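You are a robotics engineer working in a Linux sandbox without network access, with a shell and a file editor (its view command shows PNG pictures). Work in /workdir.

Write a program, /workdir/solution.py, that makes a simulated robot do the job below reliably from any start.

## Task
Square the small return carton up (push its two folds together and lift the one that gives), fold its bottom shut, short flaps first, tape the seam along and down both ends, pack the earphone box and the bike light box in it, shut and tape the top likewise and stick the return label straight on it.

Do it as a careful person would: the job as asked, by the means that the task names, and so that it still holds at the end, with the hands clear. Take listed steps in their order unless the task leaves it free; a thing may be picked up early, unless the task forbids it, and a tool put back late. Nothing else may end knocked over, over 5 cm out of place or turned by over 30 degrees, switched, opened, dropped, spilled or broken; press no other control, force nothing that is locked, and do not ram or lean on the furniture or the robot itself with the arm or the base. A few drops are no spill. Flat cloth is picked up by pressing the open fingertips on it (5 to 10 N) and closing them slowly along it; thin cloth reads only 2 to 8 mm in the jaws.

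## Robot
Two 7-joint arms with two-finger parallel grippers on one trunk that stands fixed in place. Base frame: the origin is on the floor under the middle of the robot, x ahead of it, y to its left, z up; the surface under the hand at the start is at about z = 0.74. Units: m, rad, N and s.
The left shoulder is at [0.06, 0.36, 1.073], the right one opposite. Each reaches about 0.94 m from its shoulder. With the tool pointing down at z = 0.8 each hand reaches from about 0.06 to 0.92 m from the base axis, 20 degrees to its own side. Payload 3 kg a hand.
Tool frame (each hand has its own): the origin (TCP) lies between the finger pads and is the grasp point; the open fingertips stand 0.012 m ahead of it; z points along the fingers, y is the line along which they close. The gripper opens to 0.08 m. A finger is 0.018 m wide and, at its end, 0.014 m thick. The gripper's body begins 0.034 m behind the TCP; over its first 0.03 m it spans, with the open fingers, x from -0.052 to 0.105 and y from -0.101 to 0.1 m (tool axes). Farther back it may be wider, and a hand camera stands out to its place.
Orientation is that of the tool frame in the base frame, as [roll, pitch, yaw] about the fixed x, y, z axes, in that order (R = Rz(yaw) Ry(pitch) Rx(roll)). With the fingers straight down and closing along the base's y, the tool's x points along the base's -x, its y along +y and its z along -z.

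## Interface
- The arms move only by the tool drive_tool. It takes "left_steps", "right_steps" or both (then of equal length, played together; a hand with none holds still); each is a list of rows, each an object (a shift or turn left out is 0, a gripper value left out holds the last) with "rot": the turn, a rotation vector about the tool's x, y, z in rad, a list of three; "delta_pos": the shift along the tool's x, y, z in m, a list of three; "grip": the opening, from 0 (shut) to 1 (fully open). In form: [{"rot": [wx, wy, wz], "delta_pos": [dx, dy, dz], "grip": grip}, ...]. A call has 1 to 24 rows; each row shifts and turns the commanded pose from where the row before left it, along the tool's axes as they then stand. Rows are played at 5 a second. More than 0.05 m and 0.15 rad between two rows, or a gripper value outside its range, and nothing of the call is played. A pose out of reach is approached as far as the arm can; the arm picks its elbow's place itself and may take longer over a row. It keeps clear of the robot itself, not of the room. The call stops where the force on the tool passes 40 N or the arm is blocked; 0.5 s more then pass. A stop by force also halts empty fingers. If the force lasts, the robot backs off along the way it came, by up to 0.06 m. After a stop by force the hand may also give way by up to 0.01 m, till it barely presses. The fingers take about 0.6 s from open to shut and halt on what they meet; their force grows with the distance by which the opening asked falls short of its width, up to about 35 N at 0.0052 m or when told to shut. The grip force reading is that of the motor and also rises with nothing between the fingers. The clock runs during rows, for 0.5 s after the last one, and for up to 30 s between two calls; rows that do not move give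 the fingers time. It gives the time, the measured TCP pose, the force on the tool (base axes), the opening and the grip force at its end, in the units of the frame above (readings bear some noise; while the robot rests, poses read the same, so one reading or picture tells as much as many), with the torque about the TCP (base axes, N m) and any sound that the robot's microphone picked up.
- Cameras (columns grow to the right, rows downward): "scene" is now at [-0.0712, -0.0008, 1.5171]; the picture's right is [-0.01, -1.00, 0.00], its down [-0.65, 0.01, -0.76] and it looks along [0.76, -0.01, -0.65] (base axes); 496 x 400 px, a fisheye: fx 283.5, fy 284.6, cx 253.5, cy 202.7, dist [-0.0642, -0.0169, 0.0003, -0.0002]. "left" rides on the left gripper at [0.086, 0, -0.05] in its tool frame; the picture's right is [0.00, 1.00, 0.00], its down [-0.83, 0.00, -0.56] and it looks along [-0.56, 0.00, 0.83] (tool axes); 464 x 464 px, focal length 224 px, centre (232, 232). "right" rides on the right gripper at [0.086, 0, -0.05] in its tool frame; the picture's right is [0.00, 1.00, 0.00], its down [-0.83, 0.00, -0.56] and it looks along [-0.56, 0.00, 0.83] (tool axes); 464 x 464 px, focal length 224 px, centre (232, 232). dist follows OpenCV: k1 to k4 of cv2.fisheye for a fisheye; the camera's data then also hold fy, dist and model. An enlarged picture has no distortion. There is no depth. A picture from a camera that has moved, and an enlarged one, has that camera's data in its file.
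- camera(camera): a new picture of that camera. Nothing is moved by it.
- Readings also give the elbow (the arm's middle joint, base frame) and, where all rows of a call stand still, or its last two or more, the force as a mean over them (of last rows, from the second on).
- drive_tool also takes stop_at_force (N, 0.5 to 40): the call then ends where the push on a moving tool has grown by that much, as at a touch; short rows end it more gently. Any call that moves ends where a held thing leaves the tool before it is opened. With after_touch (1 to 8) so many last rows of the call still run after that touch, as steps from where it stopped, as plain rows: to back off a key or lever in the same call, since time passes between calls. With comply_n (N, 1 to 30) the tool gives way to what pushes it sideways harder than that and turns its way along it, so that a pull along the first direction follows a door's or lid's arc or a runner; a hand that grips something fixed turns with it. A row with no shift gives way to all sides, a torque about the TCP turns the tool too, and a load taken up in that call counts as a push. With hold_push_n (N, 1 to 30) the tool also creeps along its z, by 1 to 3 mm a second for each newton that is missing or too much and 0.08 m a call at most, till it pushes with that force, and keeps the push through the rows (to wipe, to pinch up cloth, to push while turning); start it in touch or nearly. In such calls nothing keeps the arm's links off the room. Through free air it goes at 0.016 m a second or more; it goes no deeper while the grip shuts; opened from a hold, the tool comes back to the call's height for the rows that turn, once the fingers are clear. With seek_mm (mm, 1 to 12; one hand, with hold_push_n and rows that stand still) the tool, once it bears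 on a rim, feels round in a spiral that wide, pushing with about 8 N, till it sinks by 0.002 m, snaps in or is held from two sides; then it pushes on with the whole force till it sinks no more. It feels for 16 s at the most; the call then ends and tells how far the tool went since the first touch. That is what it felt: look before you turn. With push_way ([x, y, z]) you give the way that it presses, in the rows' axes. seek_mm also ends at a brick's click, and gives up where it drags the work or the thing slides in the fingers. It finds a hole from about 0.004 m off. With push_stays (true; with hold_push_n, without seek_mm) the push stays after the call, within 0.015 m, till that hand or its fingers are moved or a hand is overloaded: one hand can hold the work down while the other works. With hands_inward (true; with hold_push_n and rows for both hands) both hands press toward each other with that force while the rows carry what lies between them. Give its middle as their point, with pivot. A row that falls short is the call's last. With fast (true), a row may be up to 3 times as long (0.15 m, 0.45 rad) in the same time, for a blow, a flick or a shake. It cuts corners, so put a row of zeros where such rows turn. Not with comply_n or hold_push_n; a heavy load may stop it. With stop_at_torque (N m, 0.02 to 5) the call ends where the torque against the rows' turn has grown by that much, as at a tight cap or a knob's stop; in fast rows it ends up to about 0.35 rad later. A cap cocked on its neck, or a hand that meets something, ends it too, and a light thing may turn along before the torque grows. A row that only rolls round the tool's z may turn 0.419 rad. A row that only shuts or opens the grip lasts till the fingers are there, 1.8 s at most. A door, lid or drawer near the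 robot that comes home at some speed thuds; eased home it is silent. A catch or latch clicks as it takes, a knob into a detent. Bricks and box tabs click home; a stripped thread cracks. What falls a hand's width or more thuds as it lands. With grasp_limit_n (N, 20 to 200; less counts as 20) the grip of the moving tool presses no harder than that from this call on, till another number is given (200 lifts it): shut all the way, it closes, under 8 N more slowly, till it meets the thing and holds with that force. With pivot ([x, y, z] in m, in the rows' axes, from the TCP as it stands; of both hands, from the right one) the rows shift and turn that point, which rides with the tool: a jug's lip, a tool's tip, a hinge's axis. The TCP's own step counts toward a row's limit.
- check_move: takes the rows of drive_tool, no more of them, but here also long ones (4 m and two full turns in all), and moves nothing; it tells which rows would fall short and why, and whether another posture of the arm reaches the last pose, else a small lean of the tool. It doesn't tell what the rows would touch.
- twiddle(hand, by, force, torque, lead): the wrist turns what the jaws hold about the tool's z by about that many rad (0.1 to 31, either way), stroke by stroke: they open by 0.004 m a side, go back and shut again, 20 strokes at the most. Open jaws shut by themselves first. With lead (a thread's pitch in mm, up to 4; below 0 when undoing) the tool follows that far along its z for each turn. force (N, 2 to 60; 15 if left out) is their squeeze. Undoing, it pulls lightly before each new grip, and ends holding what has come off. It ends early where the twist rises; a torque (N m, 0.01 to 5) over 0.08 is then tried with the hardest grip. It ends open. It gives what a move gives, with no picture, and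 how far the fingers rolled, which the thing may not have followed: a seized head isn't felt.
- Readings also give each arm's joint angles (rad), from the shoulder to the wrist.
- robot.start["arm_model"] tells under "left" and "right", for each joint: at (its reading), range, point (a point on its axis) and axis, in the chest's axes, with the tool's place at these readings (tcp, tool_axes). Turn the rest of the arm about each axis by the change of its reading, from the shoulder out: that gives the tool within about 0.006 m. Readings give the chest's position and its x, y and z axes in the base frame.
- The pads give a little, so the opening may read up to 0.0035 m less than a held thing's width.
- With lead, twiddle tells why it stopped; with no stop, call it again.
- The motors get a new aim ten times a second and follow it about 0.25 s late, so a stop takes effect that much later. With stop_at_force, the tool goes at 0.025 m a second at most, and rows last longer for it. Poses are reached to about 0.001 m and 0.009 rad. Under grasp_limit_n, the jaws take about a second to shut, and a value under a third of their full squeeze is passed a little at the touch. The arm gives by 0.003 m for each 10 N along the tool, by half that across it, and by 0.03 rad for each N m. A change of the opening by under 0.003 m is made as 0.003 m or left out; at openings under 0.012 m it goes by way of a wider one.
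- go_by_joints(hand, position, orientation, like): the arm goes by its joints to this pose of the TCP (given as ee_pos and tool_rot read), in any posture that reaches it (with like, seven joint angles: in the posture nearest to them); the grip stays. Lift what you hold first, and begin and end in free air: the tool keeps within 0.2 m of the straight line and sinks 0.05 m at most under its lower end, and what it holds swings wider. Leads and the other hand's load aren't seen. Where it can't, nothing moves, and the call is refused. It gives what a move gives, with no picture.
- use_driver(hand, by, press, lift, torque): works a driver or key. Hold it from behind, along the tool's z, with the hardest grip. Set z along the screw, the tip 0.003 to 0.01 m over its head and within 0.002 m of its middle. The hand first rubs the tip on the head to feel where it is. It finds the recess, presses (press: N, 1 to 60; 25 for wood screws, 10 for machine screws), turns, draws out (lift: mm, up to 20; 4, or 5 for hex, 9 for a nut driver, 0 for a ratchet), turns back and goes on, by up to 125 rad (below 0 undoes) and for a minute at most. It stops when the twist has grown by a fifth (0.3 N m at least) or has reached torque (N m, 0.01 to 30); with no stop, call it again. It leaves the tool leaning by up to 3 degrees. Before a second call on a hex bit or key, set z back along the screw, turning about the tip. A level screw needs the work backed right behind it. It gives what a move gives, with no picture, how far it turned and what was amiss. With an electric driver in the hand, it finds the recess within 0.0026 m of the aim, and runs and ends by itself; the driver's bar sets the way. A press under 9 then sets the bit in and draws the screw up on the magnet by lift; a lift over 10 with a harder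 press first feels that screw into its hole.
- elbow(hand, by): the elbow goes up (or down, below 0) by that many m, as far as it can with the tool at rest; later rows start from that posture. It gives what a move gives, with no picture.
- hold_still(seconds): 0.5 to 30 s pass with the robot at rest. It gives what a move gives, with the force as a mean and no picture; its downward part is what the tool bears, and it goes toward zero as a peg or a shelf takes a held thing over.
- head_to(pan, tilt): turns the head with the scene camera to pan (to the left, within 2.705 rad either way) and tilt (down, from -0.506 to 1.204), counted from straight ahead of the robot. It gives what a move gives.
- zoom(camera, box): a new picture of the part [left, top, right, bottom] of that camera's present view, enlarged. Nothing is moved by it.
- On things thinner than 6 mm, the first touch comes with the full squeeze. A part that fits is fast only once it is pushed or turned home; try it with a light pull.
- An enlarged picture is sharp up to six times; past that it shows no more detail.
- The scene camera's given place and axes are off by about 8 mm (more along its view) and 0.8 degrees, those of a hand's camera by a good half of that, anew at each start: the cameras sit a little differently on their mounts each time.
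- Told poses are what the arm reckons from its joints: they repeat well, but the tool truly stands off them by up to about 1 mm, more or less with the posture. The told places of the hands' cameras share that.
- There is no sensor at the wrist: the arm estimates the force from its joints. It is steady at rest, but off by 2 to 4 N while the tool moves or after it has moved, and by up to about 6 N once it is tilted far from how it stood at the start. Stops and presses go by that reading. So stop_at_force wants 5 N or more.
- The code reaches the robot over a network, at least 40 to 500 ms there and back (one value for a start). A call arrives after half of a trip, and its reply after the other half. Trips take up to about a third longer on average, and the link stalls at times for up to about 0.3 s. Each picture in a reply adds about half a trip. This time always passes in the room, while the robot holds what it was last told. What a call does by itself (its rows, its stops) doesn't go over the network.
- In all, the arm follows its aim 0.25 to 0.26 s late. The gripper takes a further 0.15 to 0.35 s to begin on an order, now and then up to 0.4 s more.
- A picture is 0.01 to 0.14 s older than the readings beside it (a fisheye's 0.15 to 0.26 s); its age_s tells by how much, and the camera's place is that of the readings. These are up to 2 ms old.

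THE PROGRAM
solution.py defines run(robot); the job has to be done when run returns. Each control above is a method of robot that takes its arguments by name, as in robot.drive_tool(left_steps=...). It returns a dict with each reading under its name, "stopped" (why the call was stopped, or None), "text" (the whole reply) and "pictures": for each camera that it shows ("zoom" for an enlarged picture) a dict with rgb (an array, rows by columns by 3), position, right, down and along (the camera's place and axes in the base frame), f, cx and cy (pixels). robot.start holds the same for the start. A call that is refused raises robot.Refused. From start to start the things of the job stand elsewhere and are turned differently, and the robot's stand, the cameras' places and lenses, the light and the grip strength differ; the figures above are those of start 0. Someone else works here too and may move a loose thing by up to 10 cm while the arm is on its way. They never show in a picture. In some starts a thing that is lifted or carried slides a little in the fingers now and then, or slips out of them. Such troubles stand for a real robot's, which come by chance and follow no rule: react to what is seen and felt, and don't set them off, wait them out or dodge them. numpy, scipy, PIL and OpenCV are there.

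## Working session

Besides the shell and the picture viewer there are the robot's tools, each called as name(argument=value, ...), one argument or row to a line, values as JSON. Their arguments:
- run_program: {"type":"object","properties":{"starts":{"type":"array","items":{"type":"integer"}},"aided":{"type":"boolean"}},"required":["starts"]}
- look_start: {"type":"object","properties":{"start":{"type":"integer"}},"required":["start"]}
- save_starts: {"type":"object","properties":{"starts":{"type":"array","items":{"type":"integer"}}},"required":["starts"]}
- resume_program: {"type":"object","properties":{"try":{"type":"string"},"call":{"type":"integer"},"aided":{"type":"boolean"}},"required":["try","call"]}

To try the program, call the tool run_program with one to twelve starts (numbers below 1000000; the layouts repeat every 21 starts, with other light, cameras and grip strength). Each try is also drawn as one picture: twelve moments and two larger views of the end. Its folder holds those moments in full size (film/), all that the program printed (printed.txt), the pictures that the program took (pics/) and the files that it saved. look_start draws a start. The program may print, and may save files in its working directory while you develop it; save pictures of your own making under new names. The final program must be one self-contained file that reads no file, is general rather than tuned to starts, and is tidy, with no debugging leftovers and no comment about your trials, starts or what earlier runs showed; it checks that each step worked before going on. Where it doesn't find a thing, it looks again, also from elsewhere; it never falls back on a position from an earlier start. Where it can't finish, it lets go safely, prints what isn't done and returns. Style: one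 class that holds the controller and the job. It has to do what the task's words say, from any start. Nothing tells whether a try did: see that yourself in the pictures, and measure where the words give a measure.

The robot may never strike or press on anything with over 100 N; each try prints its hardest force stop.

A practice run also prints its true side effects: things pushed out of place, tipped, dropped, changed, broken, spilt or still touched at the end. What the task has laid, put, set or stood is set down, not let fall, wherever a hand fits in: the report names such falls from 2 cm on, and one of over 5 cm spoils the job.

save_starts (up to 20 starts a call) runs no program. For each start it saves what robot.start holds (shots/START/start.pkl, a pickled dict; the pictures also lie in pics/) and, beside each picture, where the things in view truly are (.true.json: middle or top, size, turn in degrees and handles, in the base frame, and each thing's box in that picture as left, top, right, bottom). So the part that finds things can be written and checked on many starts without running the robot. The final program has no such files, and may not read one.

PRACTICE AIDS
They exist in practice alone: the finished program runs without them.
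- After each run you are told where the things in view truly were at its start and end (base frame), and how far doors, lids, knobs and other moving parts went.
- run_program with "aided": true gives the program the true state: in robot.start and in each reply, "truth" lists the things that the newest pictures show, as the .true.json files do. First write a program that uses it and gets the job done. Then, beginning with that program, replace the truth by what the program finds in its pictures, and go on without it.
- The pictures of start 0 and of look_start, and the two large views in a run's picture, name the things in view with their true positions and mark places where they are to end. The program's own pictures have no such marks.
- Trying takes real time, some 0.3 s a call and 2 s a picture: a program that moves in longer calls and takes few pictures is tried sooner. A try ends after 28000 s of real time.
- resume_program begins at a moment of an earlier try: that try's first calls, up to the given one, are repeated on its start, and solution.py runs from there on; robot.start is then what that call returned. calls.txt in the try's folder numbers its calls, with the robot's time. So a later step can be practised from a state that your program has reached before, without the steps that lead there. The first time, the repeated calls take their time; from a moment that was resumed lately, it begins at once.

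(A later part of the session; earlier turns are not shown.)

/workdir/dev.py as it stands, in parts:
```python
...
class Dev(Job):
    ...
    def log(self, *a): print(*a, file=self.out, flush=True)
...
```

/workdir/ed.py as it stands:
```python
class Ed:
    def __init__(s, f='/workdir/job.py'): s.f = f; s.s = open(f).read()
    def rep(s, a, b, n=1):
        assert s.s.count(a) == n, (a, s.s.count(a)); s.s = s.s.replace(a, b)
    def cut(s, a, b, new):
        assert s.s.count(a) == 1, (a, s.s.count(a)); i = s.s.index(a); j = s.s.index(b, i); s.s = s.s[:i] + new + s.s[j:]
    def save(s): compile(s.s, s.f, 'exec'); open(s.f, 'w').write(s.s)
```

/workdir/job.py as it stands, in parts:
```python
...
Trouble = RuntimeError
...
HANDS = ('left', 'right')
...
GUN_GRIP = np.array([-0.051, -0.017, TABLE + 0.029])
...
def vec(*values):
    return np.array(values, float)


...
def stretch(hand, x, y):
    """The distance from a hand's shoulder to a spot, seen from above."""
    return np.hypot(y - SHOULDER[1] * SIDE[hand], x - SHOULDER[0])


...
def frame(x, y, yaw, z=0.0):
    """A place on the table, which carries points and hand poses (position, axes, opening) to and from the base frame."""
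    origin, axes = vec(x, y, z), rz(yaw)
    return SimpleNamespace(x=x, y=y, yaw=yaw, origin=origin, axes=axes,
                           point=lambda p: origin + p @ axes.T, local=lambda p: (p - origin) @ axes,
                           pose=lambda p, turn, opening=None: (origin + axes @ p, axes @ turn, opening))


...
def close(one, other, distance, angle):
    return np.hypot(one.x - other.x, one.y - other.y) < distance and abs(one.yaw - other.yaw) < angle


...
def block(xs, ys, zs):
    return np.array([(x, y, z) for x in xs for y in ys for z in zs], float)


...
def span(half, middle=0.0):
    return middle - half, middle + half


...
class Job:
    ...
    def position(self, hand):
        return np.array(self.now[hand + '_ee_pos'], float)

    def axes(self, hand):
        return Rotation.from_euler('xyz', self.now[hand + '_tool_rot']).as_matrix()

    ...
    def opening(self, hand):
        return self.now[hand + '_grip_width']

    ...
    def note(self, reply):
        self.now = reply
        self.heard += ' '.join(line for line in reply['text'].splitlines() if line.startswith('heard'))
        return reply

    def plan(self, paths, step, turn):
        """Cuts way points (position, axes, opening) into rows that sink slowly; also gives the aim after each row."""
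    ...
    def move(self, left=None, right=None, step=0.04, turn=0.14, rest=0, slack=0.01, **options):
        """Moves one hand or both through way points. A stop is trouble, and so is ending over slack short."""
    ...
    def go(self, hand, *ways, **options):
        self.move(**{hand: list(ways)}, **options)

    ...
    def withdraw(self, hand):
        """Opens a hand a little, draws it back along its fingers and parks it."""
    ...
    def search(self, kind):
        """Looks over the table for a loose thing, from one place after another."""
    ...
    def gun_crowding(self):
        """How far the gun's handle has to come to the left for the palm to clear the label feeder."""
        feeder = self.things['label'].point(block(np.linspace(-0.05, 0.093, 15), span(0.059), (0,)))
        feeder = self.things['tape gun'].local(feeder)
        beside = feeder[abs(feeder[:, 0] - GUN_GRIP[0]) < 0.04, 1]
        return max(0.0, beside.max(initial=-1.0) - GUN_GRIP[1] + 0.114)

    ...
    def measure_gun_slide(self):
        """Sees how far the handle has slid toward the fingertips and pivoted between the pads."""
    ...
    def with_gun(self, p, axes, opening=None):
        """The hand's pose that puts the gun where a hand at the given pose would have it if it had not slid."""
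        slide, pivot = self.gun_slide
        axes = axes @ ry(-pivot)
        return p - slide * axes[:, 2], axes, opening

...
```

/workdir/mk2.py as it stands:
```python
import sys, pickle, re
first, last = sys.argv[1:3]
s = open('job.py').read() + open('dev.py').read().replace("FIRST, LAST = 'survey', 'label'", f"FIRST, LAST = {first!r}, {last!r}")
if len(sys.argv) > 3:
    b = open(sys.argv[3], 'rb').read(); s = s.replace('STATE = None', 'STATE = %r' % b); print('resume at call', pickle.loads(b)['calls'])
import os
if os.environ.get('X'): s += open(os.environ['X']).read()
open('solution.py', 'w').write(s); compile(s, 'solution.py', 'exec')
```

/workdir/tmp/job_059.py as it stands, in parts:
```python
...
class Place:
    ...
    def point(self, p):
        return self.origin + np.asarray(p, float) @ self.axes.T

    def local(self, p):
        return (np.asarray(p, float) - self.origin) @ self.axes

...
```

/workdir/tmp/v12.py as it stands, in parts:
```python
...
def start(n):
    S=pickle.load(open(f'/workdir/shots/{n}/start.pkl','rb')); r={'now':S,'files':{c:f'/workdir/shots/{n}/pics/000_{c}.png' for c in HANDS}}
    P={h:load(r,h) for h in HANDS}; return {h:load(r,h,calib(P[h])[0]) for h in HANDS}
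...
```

run_program(
  starts=[55,45,3,41,33],
  aided=true,
)

```text
start 55: the program ran to its end; ended at 1327 s after 639 calls; force stops 1, the hardest at 54 N; side effects: rt gun on the floor; picture: runs/091_start55/film.png
truly, at the start (base frame, m): earphone box middle [0.706, 0.36, 0.757], turned -84.0 degrees; small return carton inside top [0.644, 0.176, 0.818], turned -95.0 degrees; bike light box middle [0.847, 0.348, 0.76], turned 47.0 degrees; return label middle [0.693, -0.391, 0.815], turned -73.0 degrees; small return carton left bottom flap middle [0.607, 0.214, 0.748], turned to 0.0 degrees (shut 90.0, open 0.0); small return carton back bottom flap middle [0.587, 0.03, 0.751], turned to 0.0 degrees (shut 90.0, open 0.0); small return carton front bottom flap middle [0.6, 0.179, 0.742], turned to 0.0 degrees (shut 90.0, open 0.0); small return carton left wall middle [0.689, 0.207, 0.748], turned to 2.0 degrees (shut 90.0, open 0.0); small return carton back wall middle [0.673, 0.023, 0.751], turned to 178.0 degrees (shut 90.0, open 0.0); small return carton left top flap middle [0.771, 0.2, 0.748], turned to 0.0 degrees (shut 90.0, open 0.0); small return carton front top flap middle [0.772, 0.165, 0.742], turned to 0.0 degrees (shut 90.0, open 0.0)
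truly, at the end (base frame, m): small return carton middle [0.658, 0.079, 0.79], turned -17.0 degrees; return label middle [0.646, 0.042, 0.84], turned -107.0 degrees; small return carton left top flap middle [0.568, 0.028, 0.834], turned to 89.7 degrees (shut 90.0, open 0.0); small return carton front top flap middle [0.647, 0.043, 0.838], turned to 89.7 degrees (shut 90.0, open 0.0); small return carton back top flap middle [0.629, -0.033, 0.838], turned to 89.9 degrees (shut 90.0, open 0.0)
truly, parts that move: small return carton left bottom flap turns from 90 (shut) to 0 (open) degrees: 0 at the start, 0 to 120.6 on the way, 89.7 at the end; small return carton back bottom flap turns from 90 (shut) to 0 (open) degrees: 0 at the start, -4.9 to 90.3 on the way, 89.9 at the end; small return carton front bottom flap turns from 90 (shut) to 0 (open) degrees: 0 at the start, -4 to 90.1 on the way, 89.9 at the end; small return carton left wall turns from 90 (shut) to 0 (open) degrees: 2 at the start, 2 to 135 on the way, 87.8 at the end; small return carton back wall turns from 90 (shut) to 0 (open) degrees: 178 at the start, 45 to 178 on the way, 92.2 at the end; small return carton left top flap turns from 90 (shut) to 0 (open) degrees: 0 at the start, -0.6 to 109.1 on the way, 89.7 at the end; small return carton front top flap turns from 90 (shut) to 0 (open) degrees: 0 at the start, -52.2 to 89.8 on the way, 89.7 at the end; small return carton right bottom flap turns from 90 (shut) to 0 (open) degrees: -0 at the start, -0.2 to 114.3 on the way, 89.7 at the end
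Mishap: the right hand cannot reach its aim
While letting go: the right hand cannot reach its aim
Mishap: the tape gun does not lie in its place
Mishap: the right hand cannot reach its aim
While letting go: stopped in row 5 (right hand): the force on the tool passed its limit at 54 N (the readings are from after the stop); the commanded pose is now the measured one
Mishap: the tape gun is not to be seen
Mishap: the tape gun is not to be seen
The tape gun is not back in its place.
DONE up to label

start 45: the program ran to its end; ended at 1299 s after 552 calls; force stops 0; side effects: none; picture: runs/091_start45/film.png
truly, at the start (base frame, m): small return carton middle [0.695, 0.105, 0.742], turned -90.0 degrees; earphone box middle [0.612, 0.407, 0.757], turned 27.0 degrees; small return carton inside top [0.653, 0.105, 0.818], turned -90.0 degrees; bike light box middle [0.892, 0.083, 0.76], turned -93.0 degrees; return label middle [0.738, -0.425, 0.815], turned -90.0 degrees; red tape gun middle [0.719, -0.262, 0.769], turned 0.0 degrees; small return carton back bottom flap middle [0.609, -0.045, 0.751], turned to 0.0 degrees (shut 90.0, open 0.0); small return carton back wall middle [0.695, -0.045, 0.751], turned to 178.0 degrees (shut 90.0, open 0.0); small return carton back top flap middle [0.781, -0.045, 0.751], turned to 0.0 degrees (shut 90.0, open 0.0); label feeder middle [0.771, -0.425, 0.777], turned -90.0 degrees; small return carton left bottom flap middle [0.613, 0.14, 0.748], turned to 0.0 degrees (shut 90.0, open 0.0); small return carton front bottom flap middle [0.609, 0.105, 0.742], turned to 0.0 degrees (shut 90.0, open 0.0); small return carton left wall middle [0.695, 0.14, 0.748], turned to 2.0 degrees (shut 90.0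, open 0.0); small return carton front top flap middle [0.781, 0.105, 0.742], turned to 0.0 degrees (shut 90.0, open 0.0); small return carton left top flap middle [0.777, 0.14, 0.748], turned to 0.0 degrees (shut 90.0, open 0.0)
truly, at the end (base frame, m): small return carton middle [0.661, 0.075, 0.79], turned -18.0 degrees; return label middle [0.65, 0.038, 0.84], turned -107.0 degrees; small return carton left top flap middle [0.571, 0.024, 0.834], turned to 89.7 degrees (shut 90.0, open 0.0); small return carton back top flap middle [0.632, -0.037, 0.838], turned to 90.0 degrees (shut 90.0, open 0.0); small return carton front top flap middle [0.65, 0.038, 0.838], turned to 89.9 degrees (shut 90.0, open 0.0); small return carton back wall middle [0.62, -0.073, 0.79], turned to 92.2 degrees (shut 90.0, open 0.0)
truly, parts that move: small return carton back bottom flap turns from 90 (shut) to 0 (open) degrees: 0 at the start, -2.2 to 90.3 on the way, 90 at the end; small return carton back wall turns from 90 (shut) to 0 (open) degrees: 178 at the start, 45 to 178 on the way, 92.2 at the end; small return carton back top flap turns from 90 (shut) to 0 (open) degrees: 0 at the start, -52.3 to 90.3 on the way, 90 at the end; small return carton left bottom flap turns from 90 (shut) to 0 (open) degrees: 0 at the start, 0 to 123.7 on the way, 89.7 at the end; small return carton front bottom flap turns from 90 (shut) to 0 (open) degrees: 0 at the start, 0 to 90.3 on the way, 90 at the end; small return carton left wall turns from 90 (shut) to 0 (open) degrees: 2 at the start, 2 to 135 on the way, 87.8 at the end; small return carton front top flap turns from 90 (shut) to 0 (open) degrees: 0 at the start, -52.9 to 89.9 on the way, 89.9 at the end; small return carton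 left top flap turns from 90 (shut) to 0 (open) degrees: 0 at the start, -0.1 to 115.1 on the way, 89.7 at the end
Mishap: stopped in row 8 (left hand): the force on the tool changed by as much as was asked; the commanded pose now lies on the row's line, as far along as the tool got
DONE up to label

start 3: the program crashed; ended at 1073 s after 506 calls; force stops 0; side effects: none; picture: runs/091_start3/film.png
truly, at the start (base frame, m): earphone box middle [0.612, 0.407, 0.757], turned 27.0 degrees; small return carton inside top [0.653, 0.105, 0.818], turned -90.0 degrees; bike light box middle [0.892, 0.083, 0.76], turned -93.0 degrees; return label middle [0.738, -0.425, 0.815], turned -90.0 degrees; red tape gun middle [0.719, -0.262, 0.769], turned 0.0 degrees; small return carton back bottom flap middle [0.609, -0.045, 0.751], turned to 0.0 degrees (shut 90.0, open 0.0); small return carton back wall middle [0.695, -0.045, 0.751], turned to 178.0 degrees (shut 90.0, open 0.0); small return carton left bottom flap middle [0.613, 0.14, 0.748], turned to 0.0 degrees (shut 90.0, open 0.0); small return carton back top flap middle [0.781, -0.045, 0.751], turned to 0.0 degrees (shut 90.0, open 0.0); small return carton front bottom flap middle [0.609, 0.105, 0.742], turned to 0.0 degrees (shut 90.0, open 0.0); label feeder middle [0.771, -0.425, 0.777], turned -90.0 degrees; small return carton left wall middle [0.695, 0.14, 0.748], turned to 2.0 degrees (shut 90.0, open 0.0); small return carton left top flap middle [0.777, 0.14, 0.748], turned to 0.0 degrees (shut 90.0, open 0.0); small return carton front top flap middle [0.781, 0.105, 0.742], turned to 0.0 degrees (shut 90.0, open 0.0)
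truly, at the end (base frame, m): small return carton middle [0.668, 0.077, 0.79], turned -20.0 degrees; return label middle [0.655, 0.04, 0.84], turned -109.0 degrees; small return carton front top flap middle [0.655, 0.041, 0.838], turned to 89.8 degrees (shut 90.0, open 0.0); small return carton right top flap middle [0.714, -0.023, 0.834], turned to 89.7 degrees (shut 90.0, open 0.0); small return carton back top flap middle [0.634, -0.034, 0.838], turned to 90.0 degrees (shut 90.0, open 0.0); small return carton right wall middle [0.75, -0.035, 0.79], turned to 87.7 degrees (shut 90.0, open 0.0); small return carton left top flap middle [0.576, 0.029, 0.834], turned to 89.7 degrees (shut 90.0, open 0.0); small return carton back wall middle [0.622, -0.07, 0.79], turned to 92.3 degrees (shut 90.0, open 0.0); small return carton left wall middle [0.539, 0.041, 0.79], turned to 87.7 degrees (shut 90.0, open 0.0); red tape gun middle [0.717, -0.235, 0.769], turned 1.0 degrees; carton leaflet middle [1.099, 0.02, 0.873], turned -90.0 degrees
truly, parts that move: small return carton back bottom flap turns from 90 (shut) to 0 (open) degrees: 0 at the start, -2.2 to 90.3 on the way, 90 at the end; small return carton back wall turns from 90 (shut) to 0 (open) degrees: 178 at the start, 45 to 178 on the way, 92.3 at the end; small return carton left bottom flap turns from 90 (shut) to 0 (open) degrees: 0 at the start, 0 to 121.6 on the way, 89.7 at the end; small return carton back top flap turns from 90 (shut) to 0 (open) degrees: 0 at the start, -52.2 to 90.3 on the way, 90 at the end; small return carton front bottom flap turns from 90 (shut) to 0 (open) degrees: 0 at the start, 0 to 90.3 on the way, 90 at the end; small return carton left wall turns from 90 (shut) to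 0 (open) degrees: 2 at the start, 2 to 135 on the way, 87.7 at the end; small return carton left top flap turns from 90 (shut) to 0 (open) degrees: 0 at the start, -0.7 to 113.6 on the way, 89.7 at the end; small return carton front top flap turns from 90 (shut) to 0 (open) degrees: 0 at the start, -52.9 to 89.8 on the way, 89.8 at the end
Traceback (most recent call last):
  File "solution.py", line 1885, in run
    Dev(robot).run()
    ~~~~~~~~~~~~~~^^
  File "solution.py", line 1880, in run
    if LAST == 'label': self.end_views()
                        ~~~~~~~~~~~~~~^^
  File "solution.py", line 1857, in end_views
    self.park(hand)
    ~~~~~~~~~^^^^^^
  File "solution.py", line 515, in park
    self.move(**paths)
    ~~~~~~~~~^^^^^^^^^
  File "solution.py", line 458, in move
    raise Trouble('the %s hand cannot reach its aim' % short[0])
RuntimeError: the left hand cannot reach its aim

start 41: the program ran to its end; ended at 1090 s after 515 calls; force stops 0; side effects: none; picture: runs/091_start41/film.png
truly, at the start (base frame, m): earphone box middle [0.575, 0.429, 0.757], turned 140.0 degrees; small return carton inside top [0.653, 0.105, 0.818], turned -90.0 degrees; bike light box middle [0.883, 0.034, 0.76], turned 131.0 degrees; return label middle [0.738, -0.425, 0.815], turned -90.0 degrees; red tape gun middle [0.719, -0.262, 0.769], turned 0.0 degrees; small return carton left bottom flap middle [0.613, 0.14, 0.748], turned to 0.0 degrees (shut 90.0, open 0.0); label feeder middle [0.771, -0.425, 0.777], turned -90.0 degrees; small return carton right bottom flap middle [0.613, -0.08, 0.744], turned to -0.0 degrees (shut 90.0, open 0.0); small return carton right wall middle [0.695, -0.08, 0.744], turned to 2.0 degrees (shut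 90.0, open 0.0); small return carton front bottom flap middle [0.609, 0.105, 0.742], turned to 0.0 degrees (shut 90.0, open 0.0); small return carton left wall middle [0.695, 0.14, 0.748], turned to 2.0 degrees (shut 90.0, open 0.0); small return carton back bottom flap middle [0.609, -0.045, 0.751], turned to 0.0 degrees (shut 90.0, open 0.0); small return carton back wall middle [0.695, -0.045, 0.751], turned to 178.0 degrees (shut 90.0, open 0.0); small return carton back top flap middle [0.781, -0.045, 0.751], turned to 0.0 degrees (shut 90.0, open 0.0); small return carton left top flap middle [0.777, 0.14, 0.748], turned to 0.0 degrees (shut 90.0, open 0.0); small return carton front top flap middle [0.781, 0.105, 0.742], turned to 0.0 degrees (shut 90.0, open 0.0)
truly, at the end (base frame, m): small return carton middle [0.667, 0.074, 0.79], turned -19.0 degrees; return label middle [0.655, 0.037, 0.84], turned -109.0 degrees; small return carton left top flap middle [0.575, 0.025, 0.834], turned to 89.9 degrees (shut 90.0, open 0.0); small return carton back top flap middle [0.635, -0.037, 0.838], turned to 89.8 degrees (shut 90.0, open 0.0); small return carton front top flap middle [0.654, 0.038, 0.838], turned to 90.2 degrees (shut 90.0, open 0.0)
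truly, parts that move: small return carton left bottom flap turns from 90 (shut) to 0 (open) degrees: 0 at the start, -0.1 to 121.2 on the way, 89.7 at the end; small return carton right bottom flap turns from 90 (shut) to 0 (open) degrees: -0 at the start, -0 to 116.3 on the way, 89.7 at the end; small return carton right wall turns from 90 (shut) to 0 (open) degrees: 2 at the start, 2 to 92.6 on the way, 87.7 at the end; small return carton front bottom flap turns from 90 (shut) to 0 (open) degrees: 0 at the start, -1.6 to 90.3 on the way, 89.9 at the end; small return carton left wall turns from 90 (shut) to 0 (open) degrees: 2 at the start, 2 to 135 on the way, 87.7 at the end; small return carton back bottom flap turns from 90 (shut) to 0 (open) degrees: 0 at the start, -2.2 to 90.3 on the way, 89.9 at the end; small return carton back wall turns from 90 (shut) to 0 (open) degrees: 178 at the start, 45 to 178 on the way, 92.3 at the end; small return carton back top flap turns from 90 (shut) to 0 (open) degrees: 0 at the start, -51 to 90 on the way, 89.8 at the end
Mishap: the bike light box is not in the hand
DONE up to label

start 33: the program ran to its end; ended at 1053 s after 504 calls; force stops 0; side effects: none; picture: runs/091_start33/film.png
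truly, at the start (base frame, m): earphone box middle [0.696, 0.408, 0.757], turned 88.0 degrees; small return carton inside top [0.653, 0.155, 0.818], turned -90.0 degrees; bike light box middle [0.895, 0.309, 0.76], turned 0.0 degrees; return label middle [0.738, -0.375, 0.815], turned -90.0 degrees; small return carton back bottom flap middle [0.609, 0.005, 0.751], turned to 0.0 degrees (shut 90.0, open 0.0); small return carton back wall middle [0.695, 0.005, 0.751], turned to 178.0 degrees (shut 90.0, open 0.0); red tape gun middle [0.719, -0.212, 0.769], turned 0.0 degrees; small return carton left bottom flap middle [0.613, 0.19, 0.748], turned to 0.0 degrees (shut 90.0, open 0.0); small return carton back top flap middle [0.781, 0.005, 0.751], turned to 0.0 degrees (shut 90.0, open 0.0); small return carton front bottom flap middle [0.609, 0.155, 0.742], turned to 0.0 degrees (shut 90.0, open 0.0); small return carton left wall middle [0.695, 0.19, 0.748], turned to 2.0 degrees (shut 90.0, open 0.0); label feeder middle [0.771, -0.375, 0.777], turned -90.0 degrees; small return carton left top flap middle [0.777, 0.19, 0.748], turned to 0.0 degrees (shut 90.0, open 0.0); small return carton front top flap middle [0.781, 0.155, 0.742], turned to 0.0 degrees (shut 90.0, open 0.0)
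truly, at the end (base frame, m): small return carton middle [0.658, 0.115, 0.79], turned -16.0 degrees; return label middle [0.648, 0.078, 0.84], turned -106.0 degrees; small return carton left top flap middle [0.569, 0.062, 0.834], turned to 89.9 degrees (shut 90.0, open 0.0); small return carton front top flap middle [0.647, 0.079, 0.838], turned to 90.2 degrees (shut 90.0, open 0.0); small return carton left wall middle [0.532, 0.071, 0.79], turned to 87.8 degrees (shut 90.0, open 0.0)
truly, parts that move: small return carton back bottom flap turns from 90 (shut) to 0 (open) degrees: 0 at the start, -2.2 to 90.3 on the way, 90 at the end; small return carton back wall turns from 90 (shut) to 0 (open) degrees: 178 at the start, 45 to 178 on the way, 92.2 at the end; small return carton left bottom flap turns from 90 (shut) to 0 (open) degrees: 0 at the start, 0 to 123.1 on the way, 89.7 at the end; small return carton back top flap turns from 90 (shut) to 0 (open) degrees: 0 at the start, -52 to 90 on the way, 89.9 at the end; small return carton front bottom flap turns from 90 (shut) to 0 (open) degrees: 0 at the start, 0 to 90.3 on the way, 90 at the end; small return carton left wall turns from 90 (shut) to 0 (open) degrees: 2 at the start, 2 to 135 on the way, 87.8 at the end; small return carton left top flap turns from 90 (shut) to 0 (open) degrees: 0 at the start, -0.5 to 112.3 on the way, 89.9 at the end; small return carton front top flap turns from 90 (shut) to 0 (open) degrees: 0 at the start, -52 to 90.3 on the way, 90.2 at the end
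DONE up to label
```

```bash
cd /workdir && grep -n "!!\|=====" runs/091_start55/log.txt | cut -c1-330; grep -n "!!" runs/091_start{45,3,41,33}/log.txt | cut -c1-300
```

```text
1:===== survey call 0 clock 0.0
14:===== clear call 23 clock 26.7
26:===== square call 56 clock 86.5
45:===== stand call 89 clock 176.4
53:===== fold1 call 106 clock 211.6
69:===== tape1 call 146 clock 303.9
96:   !! 193 right hand out of reach, approached as far as the arm can: row 1
97:   !! 195 right hand out of reach, approached as far as the arm can: row 1
98:   !! 197 right hand out of reach, approached as far as the arm can: row 1
99:   !! 199 right hand out of reach, approached as far as the arm can: row 1
101:   !! 202 right hand out of reach, approached as far as the arm can: row 18 (row 18: the arm is stretched; short by 0.006 m and 0.017 rad)
102:   !! MISHAP the right hand cannot reach its aim ['lay_strip', 'leave_carton', 'lay_gun_down', 'go', 'move']
103:   !! 204 right hand out of reach, approached as far as the arm can: row 1
104:   !! 205 right hand out of reach, approached as far as the arm can: row 1 (row 1: the arm is stretched; short by 0.018 m and 0.0 rad)
105:   !! 206 right hand out of reach, approached as far as the arm can: row 1
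106:   !! 208 right hand out of reach, approached as far as the arm can: row 1
108:   !! 211 right hand out of reach, approached as far as the arm can: row 17 (row 17: the arm is stretched; short by 0.007 m and 0.017 rad)
109:   !! 216 right hand out of reach, approached as far as the arm can: row 1 (row 1: the arm is stretched; short by 0.01 m and 0.0 rad)
126:   !! MISHAP the tape gun does not lie in its place ['straighten_gun', 'grip_gun', 'find_gun', 'approach', 'hover']
151:===== turn call 288 clock 599.2
170:===== pack call 322 clock 672.5
197:===== fold2 call 382 clock 805.2
213:===== tape2 call 423 clock 902.5
237:   !! 467 right hand out of reach, approached as far as the arm can: row 1
238:   !! 469 right hand out of reach, approached as far as the arm can: row 1
239:   !! 471 right hand out of reach, approached as far as the arm can: row 1
240:   !! 473 right hand out of reach, approached as far as the arm can: row 1
242:   !! 476 right hand out of reach, approached as far as the arm can: row 18 (row 18: the arm is stretched; short by 0.006 m and 0.035 rad)
243:   !! MISHAP the right hand cannot reach its aim ['lay_strip', 'leave_carton', 'lay_gun_down', 'go', 'move']
244:   !! 478 right hand out of reach, approached as far as the arm can: row 1
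245:   !! 479 right hand out of reach, approached as far as the arm can: row 3 (row 3: the arm is stretched; short by 0.018 m and 0.0 rad)
246:   !! 480 right hand out of reach, approached as far as the arm can: row 1
247:   !! 482 right hand out of reach, approached as far as the arm can: row 1
248:   !! 483 stopped in row 5 (right hand): the force on the tool passed its limit at 54 N (the readings are from after the stop); the commanded pose is now the measured one
249:   !! 487 heard: thud
250:   !! 488 heard: thud
269:   !! MISHAP the tape gun is not to be seen ['search']
285:   !! MISHAP the tape gun is not to be seen ['search']
287:===== label call 559 clock 1166.5
runs/091_start45/log.txt:110:   !! 239 right hand out of reach, approached as far as the arm can: row 1
runs/091_start45/log.txt:111:   !! 241 right hand out of reach, approached as far as the arm can: row 1
runs/091_start45/log.txt:112:   !! 243 right hand out of reach, approached as far as the arm can: row 1
runs/091_start45/log.txt:113:   !! 245 right hand out of reach, approached as far as the arm can: row 1
runs/091_start45/log.txt:154:   !! refused go_by_joints it found no way there; nothing moved
runs/091_start45/log.txt:161:   !! 335 stopped in row 8 (left hand): the force on the tool changed by as much as was asked; the commanded pose now lies on the row's line, as far along as the tool got
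runs/091_start45/log.txt:162:   !! MISHAP stopped in row 8 (left hand): the force on the tool changed by as much as was asked; the commanded pose now lies on the row's line, as far along as the tool got ['put_box_in', 'take_box', 'go', 'move']
runs/091_start45/log.txt:215:   !! 455 right hand out of reach, approached as far as the arm can: row 1
runs/091_start45/log.txt:216:   !! 457 right hand out of reach, approached as far as the arm can: row 1
runs/091_start45/log.txt:217:   !! 459 right hand out of reach, approached as far as the arm can: row 1
runs/091_start45/log.txt:218:   !! 461 right hand out of reach, approached as far as the arm can: row 1
runs/091_start3/log.txt:101:   !! 219 right hand out of reach, approached as far as the arm can: row 1
runs/091_start3/log.txt:102:   !! 221 right hand out of reach, approached as far as the arm can: row 1
runs/091_start3/log.txt:103:   !! 223 right hand out of reach, approached as far as the arm can: row 1
runs/091_start3/log.txt:104:   !! 225 right hand out of reach, approached as far as the arm can: row 1
runs/091_start3/log.txt:199:   !! 417 right hand out of reach, approached as far as the arm can: row 1
runs/091_start3/log.txt:200:   !! 419 right hand out of reach, approached as far as the arm can: row 1
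runs/091_start3/log.txt:201:   !! 421 right hand out of reach, approached as far as the arm can: row 1
runs/091_start3/log.txt:202:   !! 423 right hand out of reach, approached as far as the arm can: row 1
runs/091_start3/log.txt:244:   !! 506 left hand out of reach, approached as far as the arm can: row 1 (row 1: joint 4 at its end (1 is at the shoulder); short by 0.005 m and 0.0 rad)
runs/091_start41/log.txt:95:   !! 198 right hand out of reach, approached as far as the arm can: row 1
runs/091_start41/log.txt:96:   !! 200 right hand out of reach, approached as far as the arm can: row 1
runs/091_start41/log.txt:97:   !! 202 right hand out of reach, approached as far as the arm can: row 1
runs/091_start41/log.txt:98:   !! 204 right hand out of reach, approached as far as the arm can: row 1
runs/091_start41/log.txt:146:   !! MISHAP the bike light box is not in the hand ['put_box_in', 'take_box']
runs/091_start41/log.txt:203:   !! 419 right hand out of reach, approached as far as the arm can: row 1
runs/091_start41/log.txt:204:   !! 421 right hand out of reach, approached as far as the arm can: row 1
runs/091_start41/log.txt:205:   !! 423 right hand out of reach, approached as far as the arm can: row 1
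runs/091_start41/log.txt:206:   !! 425 right hand out of reach, approached as far as the arm can: row 1
runs/091_start33/log.txt:97:   !! 211 right hand out of reach, approached as far as the arm can: row 1
runs/091_start33/log.txt:98:   !! 213 right hand out of reach, approached as far as the arm can: row 1
runs/091_start33/log.txt:99:   !! 215 right hand out of reach, approached as far as the arm can: row 1
runs/091_start33/log.txt:100:   !! 217 right hand out of reach, approached as far as the arm can: row 1
runs/091_start33/log.txt:194:   !! 408 right hand out of reach, approached as far as the arm can: row 1
runs/091_start33/log.txt:195:   !! 410 right hand out of reach, approached as far as the arm can: row 1
runs/091_start33/log.txt:196:   !! 412 right hand out of reach, approached as far as the arm can: row 1
runs/091_start33/log.txt:197:   !! 414 right hand out of reach, approached as far as the arm can: row 1
```

```bash
cd /workdir && sed -n '9,12p;69,76p;100,150p' runs/091_start55/log.txt | cut -c1-200; awk '/^### 20[0-6] /{p=1} /^### 207 /{p=0} p' runs/091_start55/text.txt | grep "###\|right_ee_pos\|right_joint\|right_tool\|reach" | cut -c1-200
```

```text
[17 #15] see tape gun 0.59 0.98 flat: (0.880 -0.215 1.6)
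[18 #17] see label 0.81 0.81 flat: (0.696 -0.390 17.6) d[-3.5 -1.3] -0.6 tilt 0 z 0.815
[23 #20] see earphone box 0.56 0.95 flat: (0.704 0.361 5.5) d[ 1.6 -1.5] 0.5 tilt 0 z 0.757
[25 #22] see bike light box 0.54 0.82 flat: (0.844 0.350 137.6) d[ 2.9 -2.4] -0.6 tilt 0 z 0.76
===== tape1 call 146 clock 303.9
  > lay_strip  #146
[320 #152] see tape gun 0.65 1.00 flat: (0.878 -0.220 1.9) d[-0.4 -0.1] -0.9 tilt 0 z 0.769
[324 #154] gun gripped: l e[ 1.5 -1.8  6.5] F[-1.  0. 15.] w78.5 r e[-0.4 -0.2  1. ] F[1. 1. 1.] w22.1 grip 28.7 0.1
[330 #157] gun slide [ 1.3 -3.1 -6.8] 0.82:
[337 #160] press 0.0080 3.8: l e[ 1.6 -1.8  6.4] F[-4. -0. 17.] w78.5 r e[ 1.4 -1.3  1.4] F[ 7.  3. -2.] w22.1
[338 #161] press 0.0105 4.2: l e[ 1.6 -1.8  6.4] F[-4. -0. 17.] w78.5 r e[ 2.  -1.5  0.8] F[ 7.  2. -3.] w22.3
[340 #162] press 0.0124 4.6: l e[ 1.5 -1.8  6.4] F[-4. -0. 17.] w78.5 r e[ 1.9 -1.7  0.9] F[ 7.  3. -1.] w22.3
[429 #201] gun slide [ 0.3 -2.8 -5.9] 0.97:
   !! 202 right hand out of reach, approached as far as the arm can: row 18 (row 18: the arm is stretched; short by 0.006 m and 0.017 rad)
   !! MISHAP the right hand cannot reach its aim ['lay_strip', 'leave_carton', 'lay_gun_down', 'go', 'move']
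   !! 204 right hand out of reach, approached as far as the arm can: row 1
   !! 205 right hand out of reach, approached as far as the arm can: row 1 (row 1: the arm is stretched; short by 0.018 m and 0.0 rad)
   !! 206 right hand out of reach, approached as far as the arm can: row 1
   !! 208 right hand out of reach, approached as far as the arm can: row 1
[447 #210] gun slide [ 1.1 -3.6 -7.3] 0.85:
   !! 211 right hand out of reach, approached as far as the arm can: row 17 (row 17: the arm is stretched; short by 0.007 m and 0.017 rad)
   !! 216 right hand out of reach, approached as far as the arm can: row 1 (row 1: the arm is stretched; short by 0.01 m and 0.0 rad)
  > park ('left', 'right') #217
  > view_carton (130,) #218
[468 #221] match 0.87 2.3 ('bottom up', (90, 90, 90, 90)):
[468 #221] found carton: (0.636 0.005 -13.6) | bb=90.1 fb=90.1 lb=89.8 lw=87.5 rb=89.8 | d[-0.7 -2.2] -0.3
  > view_end (1,) #221
[477 #225] packed? far end [1.5 1.6 1.7]: r e[-0.1  0.3 -0.2] F[1. 2. 1.] w80.0
  > view_end (-1,) #225
[485 #229] packed? near end [1.2 1.3 1.4]: r e[-0.   0.2 -0.4] F[-1.  2.  1.] w80.0
[485 #229] taped ['far end', 'near end', 'seam']:
  > search ('tape gun',) #229
[491 #233] see tape gun 0.62 1.00 flat: (0.838 -0.205 10.5)
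  > straighten_gun  #233
[497 #235] see tape gun 0.66 0.96 flat: (0.837 -0.208 10.4) d[ 0.1 -0.8] -1.4 tilt 0 z 0.769
[504 #237] gun drawn aside: r e[-0.3  0.1  1. ] F[-0.  1.  0.] w22.1
[516 #243] see tape gun 0.65 1.00 flat: (0.832 -0.183 11.2) d[-0.4 -0.3] -1.2 tilt 0 z 0.769
[524 #245] gun drawn aside: r e[ 0.4 -0.5  1.2] F[0. 2. 1.] w22.7
   !! MISHAP the tape gun does not lie in its place ['straighten_gun', 'grip_gun', 'find_gun', 'approach', 'hover']
  > park ('left', 'right') #249
  > view_carton (130,) #250
[534 #253] match 0.88 2.1 ('bottom up', (90, 90, 90, 90)):
[534 #253] found carton: (0.636 0.004 -13.6) | bb=90.1 fb=90.1 lb=89.8 lw=87.5 rb=89.8 | d[-0.4 -1.8] -0.3
  > search ('tape gun',) #253
[539 #257] see tape gun 0.60 0.98 flat: (0.830 -0.158 9.8)
  > slide_carton  #257
[546 #260] between the hands: l e[0.2 2.9 0.1] F[ 1.  6. -1.] w80.0 r e[-0.  -2.2 -0.7] F[ 0. -3.  0.] w79.8
  > park ('left', 'right') #263
  > view_carton (130,) #265
[562 #268] match 0.82 2.7 ('bottom up', (90, 90, 90, 90)):
[562 #268] found carton: (0.669 0.132 -17.3) | bb=90.1 fb=90.1 lb=89.8 lw=87.5 rb=89.8 | d[-0.3 -0.6] -0.2
  > search ('tape gun',) #268
[566 #272] see tape gun 0.61 0.98 flat: (0.830 -0.157 9.7)
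  > drag_gun  #272
[578 #276] gun pressed: l e[-0.8 -0.3 -0.6] F[1. 0. 1.] w80.0 r e[0.8 0.9 7.2] F[-3.  0. 12.] w54.6
[580 #277] gun drawn: l e[-0.9 -0.1 -0.7] F[ 0. -1.  0.] w80.0 r e[ 0.2  3.3 10.5] F[-3.  3. 16.] w54.2
  > park ('left', 'right') #278
  > view_carton (130,) #280
[593 #283] match 0.84 2.8 ('bottom up', (90, 90, 90, 90)):
[593 #283] found carton: (0.669 0.133 -17.3) | bb=90.1 fb=90.1 lb=89.8 lw=87.5 rb=89.8 | d[-0.3 -1.1] -0.2
  > search ('tape gun',) #283
[598 #287] see tape gun 0.61 0.98 flat: (0.879 -0.213 2.2)
elbow (-0.3979, 155)
### 200 drive_tool {'right_steps': 13} 
right_ee_pos: [0.7087, -0.197, 0.9614]
right_tool_rot: [2.201, -0.913, 2.599]
right_joint angles: [-0.119, 0.585, 0.127, 1.745, 1.246, 1.271, 0.309]
### 201 camera {'camera': 'right'} 
### 202 drive_tool {'right_steps': 24} 
right_ee_pos: [0.8115, -0.2047, 0.8152]
right_tool_rot: [2.988, -0.239, 3.014]
right_joint angles: [0.15, 1.375, -0.002, 0.464, 0.215, 1.492, 0.258]
right hand out of reach, approached as far as the arm can: row 18 (row 18: the arm is stretched; short by 0.006 m and 0.017 rad)
### 203 drive_tool {'right_steps': 7} 
right_ee_pos: [0.8088, -0.2064, 0.9372]
right_tool_rot: [2.983, -0.229, 3.014]
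right_joint angles: [0.14, 1.302, 0.007, 0.29, 0.209, 1.724, 0.302]
### 204 elbow {'hand': 'right', 'by': 0.15} 
right_ee_pos: [0.8089, -0.2059, 0.9384]
right_tool_rot: [2.981, -0.231, 3.014]
right_joint angles: [0.141, 1.29, 0.007, 0.312, 0.211, 1.717, 0.3]
right hand out of reach, approached as far as the arm can: row 1
### 205 drive_tool {'right_steps': 7} 
right_ee_pos: [0.8088, -0.2059, 0.9381]
right_tool_rot: [2.981, -0.231, 3.014]
right_joint angles: [0.141, 1.29, 0.007, 0.312, 0.211, 1.717, 0.3]
right hand out of reach, approached as far as the arm can: row 1 (row 1: the arm is stretched; short by 0.018 m and 0.0 rad)
### 206 elbow {'hand': 'right', 'by': 0.15} 
right_ee_pos: [0.8089, -0.2059, 0.9382]
right_tool_rot: [2.981, -0.231, 3.014]
right_joint angles: [0.141, 1.29, 0.007, 0.312, 0.211, 1.717, 0.3]
right hand out of reach, approached as far as the arm can: row 1
```

```bash
cd /workdir && python3 - <<'EOF'
import glob,re
d={}
for f in sorted(glob.glob('runs/*/log.txt')):
    s=int(re.search(r'start(\d+)',f).group(1))%21
    t=open(f).read()
    if '===== survey' not in t: continue
    t=t.split('===== clear')[0]
    o=[]
    for k in ('tape gun','label','earphone box','bike light box'):
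        m=re.search(r'see %s [^(]*flat: \(([^)]*)\)'%k,t) or re.search(r'see %s [^(]*True: \(([^)]*)\)'%k,t)
        o.append(m and m.group(1))
    m=re.search(r'found carton: \(([^)]*)\)',t)
    if all(o): d[s]=[m and m.group(1)]+o
for s in sorted(d): print(s,' | '.join(d[s]))
EOF
```

```text
1 0.699 0.160 29.1 | 0.798 -0.152 -9.7 | 0.635 -0.324 -23.1 | 0.610 0.444 155.4 | 0.639 0.560 42.5
2 0.691 -0.002 14.6 | 0.704 -0.256 11.7 | 0.730 -0.460 -10.1 | 0.627 0.409 31.2 | 0.729 0.261 0.3
3 0.698 0.028 0.0 | 0.718 -0.259 0.9 | 0.738 -0.423 0.6 | 0.611 0.409 117.1 | 0.889 0.087 176.8
4 0.685 0.143 21.3 | 0.738 -0.128 -5.1 | 0.720 -0.360 25.9 | 0.606 0.417 58.4 | 0.796 0.472 154.7
5 0.670 0.131 7.4 | 0.747 -0.176 7.5 | 0.818 -0.380 -37.8 | 0.870 0.267 122.3 | 0.650 0.402 58.3
6 0.665 0.015 1.9 | 0.714 -0.244 10.3 | 0.630 -0.476 35.2 | 0.632 0.388 124.7 | 0.779 0.329 14.8
7 0.675 0.073 -4.7 | 0.719 -0.208 0.6 | 0.740 -0.372 0.4 | 0.596 0.479 59.5 | 0.842 0.343 50.8
8 0.681 -0.000 9.9 | 0.758 -0.286 7.2 | 0.779 -0.523 8.1 | 0.897 0.137 47.4 | 0.772 0.455 145.2
9 0.697 -0.021 -0.3 | 0.719 -0.310 0.5 | 0.741 -0.474 0.1 | 0.585 0.319 21.3 | 0.827 0.336 49.3
10 0.706 0.035 -15.5 | 0.760 -0.249 4.8 | 0.751 -0.490 17.6 | 0.774 0.350 87.8 | 0.919 0.306 74.7
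11 0.698 0.029 -0.0 | 0.722 -0.211 0.2 | 0.717 -0.415 -25.9 | 0.715 0.311 90.3 | 0.807 0.390 119.4
12 0.695 0.078 0.2 | 0.718 -0.209 0.7 | 0.740 -0.373 0.5 | 0.693 0.413 178.0 | 0.891 0.314 90.5
13 0.681 0.098 -5.4 | 0.880 -0.215 1.6 | 0.696 -0.390 17.6 | 0.704 0.361 5.5 | 0.844 0.350 137.6
14 0.740 0.081 0.3 | 0.765 -0.209 0.5 | 0.787 -0.373 0.4 | 0.685 0.332 92.8 | 0.836 0.405 103.6
15 0.670 0.108 6.0 | 0.812 -0.187 10.7 | 0.761 -0.401 -7.8 | 0.684 0.420 52.5 | 0.933 0.293 36.9
16 0.685 -0.049 18.7 | 0.751 -0.319 -4.0 | 0.629 -0.507 4.3 | 0.875 0.119 119.7 | 0.725 0.269 14.7
17 0.683 0.118 -13.0 | 0.828 -0.216 -5.7 | 0.668 -0.440 -14.3 | 0.776 0.388 74.0 | 0.662 0.384 131.9
19 0.696 0.033 0.3 | 0.719 -0.260 0.8 | 0.739 -0.424 -0.7 | 0.666 0.406 98.1 | 0.886 0.084 34.7
20 0.698 0.030 0.2 | 0.719 -0.260 0.8 | 0.741 -0.425 0.2 | 0.575 0.432 50.6 | 0.883 0.036 40.9
```

```bash
cd /workdir && grep -h -o "approached as far as the arm can: .\{0,60\}" runs/0[5-9]*/text.txt | sed 's/[0-9.]\+/N/g' | cut -c1-75 | sort | uniq -c | sort -rn | head; cat > tmp/e1.py <<'EOF'
import sys; sys.path.insert(0,'/workdir')
from ed import Ed
e = Ed()
e.rep('from types import SimpleNamespace\n','import re\nfrom types import SimpleNamespace\n')
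e.rep("aims[hand].append(last[hand])","aims[hand].append((*last[hand], opening))")
e.cut('    def move(self, left=None','    def go(self, hand','''    def move(self, left=None, right=None, step=0.04, turn=0.14, rest=0, slack=0.01, **options):
        """Moves one hand or both through way points. A stop is trouble, and so is ending over slack short; where an arm
        falls only a little short on the way, it goes on."""
        paths = {hand: way if isinstance(way, list) else [way] for hand, way in zip(HANDS, (left, right)) if way is not None}
        rows, aims = self.plan(paths, step, turn)
        count = len(next(iter(rows.values())))
        size = int(np.ceil((count + rest) / np.ceil((count + rest) / 24)))
        for first in range(0, count + rest, size):
            steps = {hand + '_steps': (rows[hand] + [{'delta_pos': [0.0, 0.0, 0.0]}] * rest)[first:first + size] for hand in paths}
            resting = {hand: (self.position(hand), self.axes(hand)) for hand in HANDS if hand not in paths}
            reply = self.note(self.robot.drive_tool(**steps, **options))
            short = dict(re.findall(r'(left|right) hand out of reach\\D*(\\d+)', reply['text']))
            played = min(count, first + min(map(int, short.values()), default=size))
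            for hand in paths:
                arrived = not reply['stopped'] and hand not in short
                self.aim[hand] = aims[hand][played - 1][:2] if arrived else (self.position(hand), self.axes(hand))
            if reply['stopped']:
                self.aim.update(resting)
                if 'left the tool' in reply['stopped']:
                    self.carried = None
                raise Trouble(reply['stopped'])
            if short:
                here, end = (max(np.linalg.norm(self.aim[hand][0] - aims[hand][k][0]) for hand in paths) for k in (played - 1, -1))
                if played < count and here < 0.02:
                    self.move(*[aims[hand][played:] if hand in paths else None for hand in HANDS], step, turn, rest, slack, **options)
                elif end > slack:
                    raise Trouble('the %s hand cannot reach its aim' % min(short))
                return

''')
e.rep('''        if paths:
            self.move(**paths)
''','''        if paths:
            self.move(**paths, slack=1.0)
''')
e.rep('''        self.gun_home = frame(*gun.point(vec(0, self.gun_crowding(), 0))[:2], gun.yaw)
''','''        gun = frame(gun.x - max(0.0, stretch('right', *gun.point(GUN_GRIP)[:2]) - 0.77), gun.y, gun.yaw)
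        self.gun_home = frame(*gun.point(vec(0, self.gun_crowding(gun), 0))[:2], gun.yaw)
''')
e.rep('''    def gun_crowding(self):''','''    def gun_crowding(self, gun):''')
e.rep('''        feeder = self.things['label'].point(block(np.linspace(-0.05, 0.093, 15), span(0.059), (0,)))
        feeder = self.things['tape gun'].local(feeder)
''','''        feeder = gun.local(self.things['label'].point(block(np.linspace(-0.05, 0.093, 15), span(0.059), (0,))))
''')
e.rep('min(self.gun_crowding(), 0.025)','min(self.gun_crowding(gun), 0.025)')
e.rep('''            self.measure_gun_slide()
        poses = [self.with_gun(*pose)''','''            self.measure_gun_slide()
        self.carried = SimpleNamespace(hand='right', set_down=self.lay_gun_down)
        poses = [self.with_gun(*pose)''')
e.rep('''            if not tries_left:
                break
            elif seen and rest == 'flat' and close(gun, home, 0.05, 20) and abs(home.local(gun.point(GUN_GRIP))[1]) < 0.03:
''','''            handle = gun.point(GUN_GRIP)
            at_hand = close(gun, home, 0.05, 20) and abs(home.local(handle)[1]) < 0.03 and stretch('right', *handle[:2]) < 0.79
            if not tries_left:
                break
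            elif seen and rest == 'flat' and at_hand:
''')
e.rep('''            except self.mishaps as mishap:
                print('While letting go:', mishap)
''','''            except self.mishaps as mishap:
                print('While letting go:', mishap)
        self.carried = None
''')
e.rep('''        carried, self.carried = self.carried, None
        remedies = [lambda hand=hand: self.withdraw(hand) for hand in HANDS * 2]
        if carried and self.opening(carried.hand) > 0.015:
            remedies.insert(0, carried.set_down)
        for remedy in remedies:
''','''        def set_down():
            if self.carried and self.opening(self.carried.hand) > 0.015:
                self.carried.set_down()

        for remedy in [set_down] * 2 + [lambda hand=hand: self.withdraw(hand) for hand in HANDS * 2]:
''')
e.save()
EOF
python3 tmp/e1.py; grep -h -B30 "left hand out of reach\|right hand out of reach" runs/0[5-9]*/text.txt | grep "###\|out of reach" | grep -A1 "left_steps.*right_steps" | grep -B1 "out of reach" | head -12 | cut -c1-200
```

```text
    458 approached as far as the arm can: row N
    161 approached as far as the arm can: row N (row N: the arm is stretched; short
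     23 approached as far as the arm can: row N (row N: the arm would meet the othe
     18 approached as far as the arm can: row N (row N: joint N at its end (N is at
      2 approached as far as the arm can: row N (row N: the arm can't take that pos
      1 approached as far as the arm can: row N (row N: joint N, N at its end (N is
### 49 drive_tool {'left_steps': 10, 'right_steps': 10} 
right hand out of reach, approached as far as the arm can: row 7 (row 7: the arm is stretched; short by 0.004 m and 0.017 rad)
--
### 60 drive_tool {'left_steps': 10, 'right_steps': 10} 
right hand out of reach, approached as far as the arm can: row 7 (row 7: the arm is stretched; short by 0.004 m and 0.017 rad)
--
### 71 drive_tool {'left_steps': 10, 'right_steps': 10} 
right hand out of reach, approached as far as the arm can: row 7 (row 7: the arm is stretched; short by 0.004 m and 0.017 rad)
--
### 82 drive_tool {'left_steps': 10, 'right_steps': 10} 
right hand out of reach, approached as far as the arm can: row 8 (row 8: the arm is stretched; short by 0.035 m and 0.0 rad)
--
```

```bash
cd /workdir && python3 mk2.py survey label; cat sm.sh
```

```text
#!/bin/bash
for d in runs/$1_start*; do echo "== $d"; grep "=====\|MISHAP\|> [a-z_]*gun[a-z_]* \|> slide_c\|> drag\|> tow\|> push_r\|> lay_\|> put_\|> flip\|taped\|label seen\|thud" $d/log.txt | sed -E "s/ +#[0-9]+$//; s/ \(the readings.*one//; s/; the commanded.*one//; s/^ +//; s/> //; s/'//g; s/===== ([a-z0-9]+).*/|\1/; s/^\[[0-9]+ #[0-9]+\] //; s/stopped in row [0-9]+ //; s/, go, move//; s/the held thing left the tool/SLIP/; s/!! //; s/ +/ /g; s/ tilt.*//; s/taped \[far end, near end, seam\]:/TAPED/" | tr '\n' ';' ; echo; done
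```

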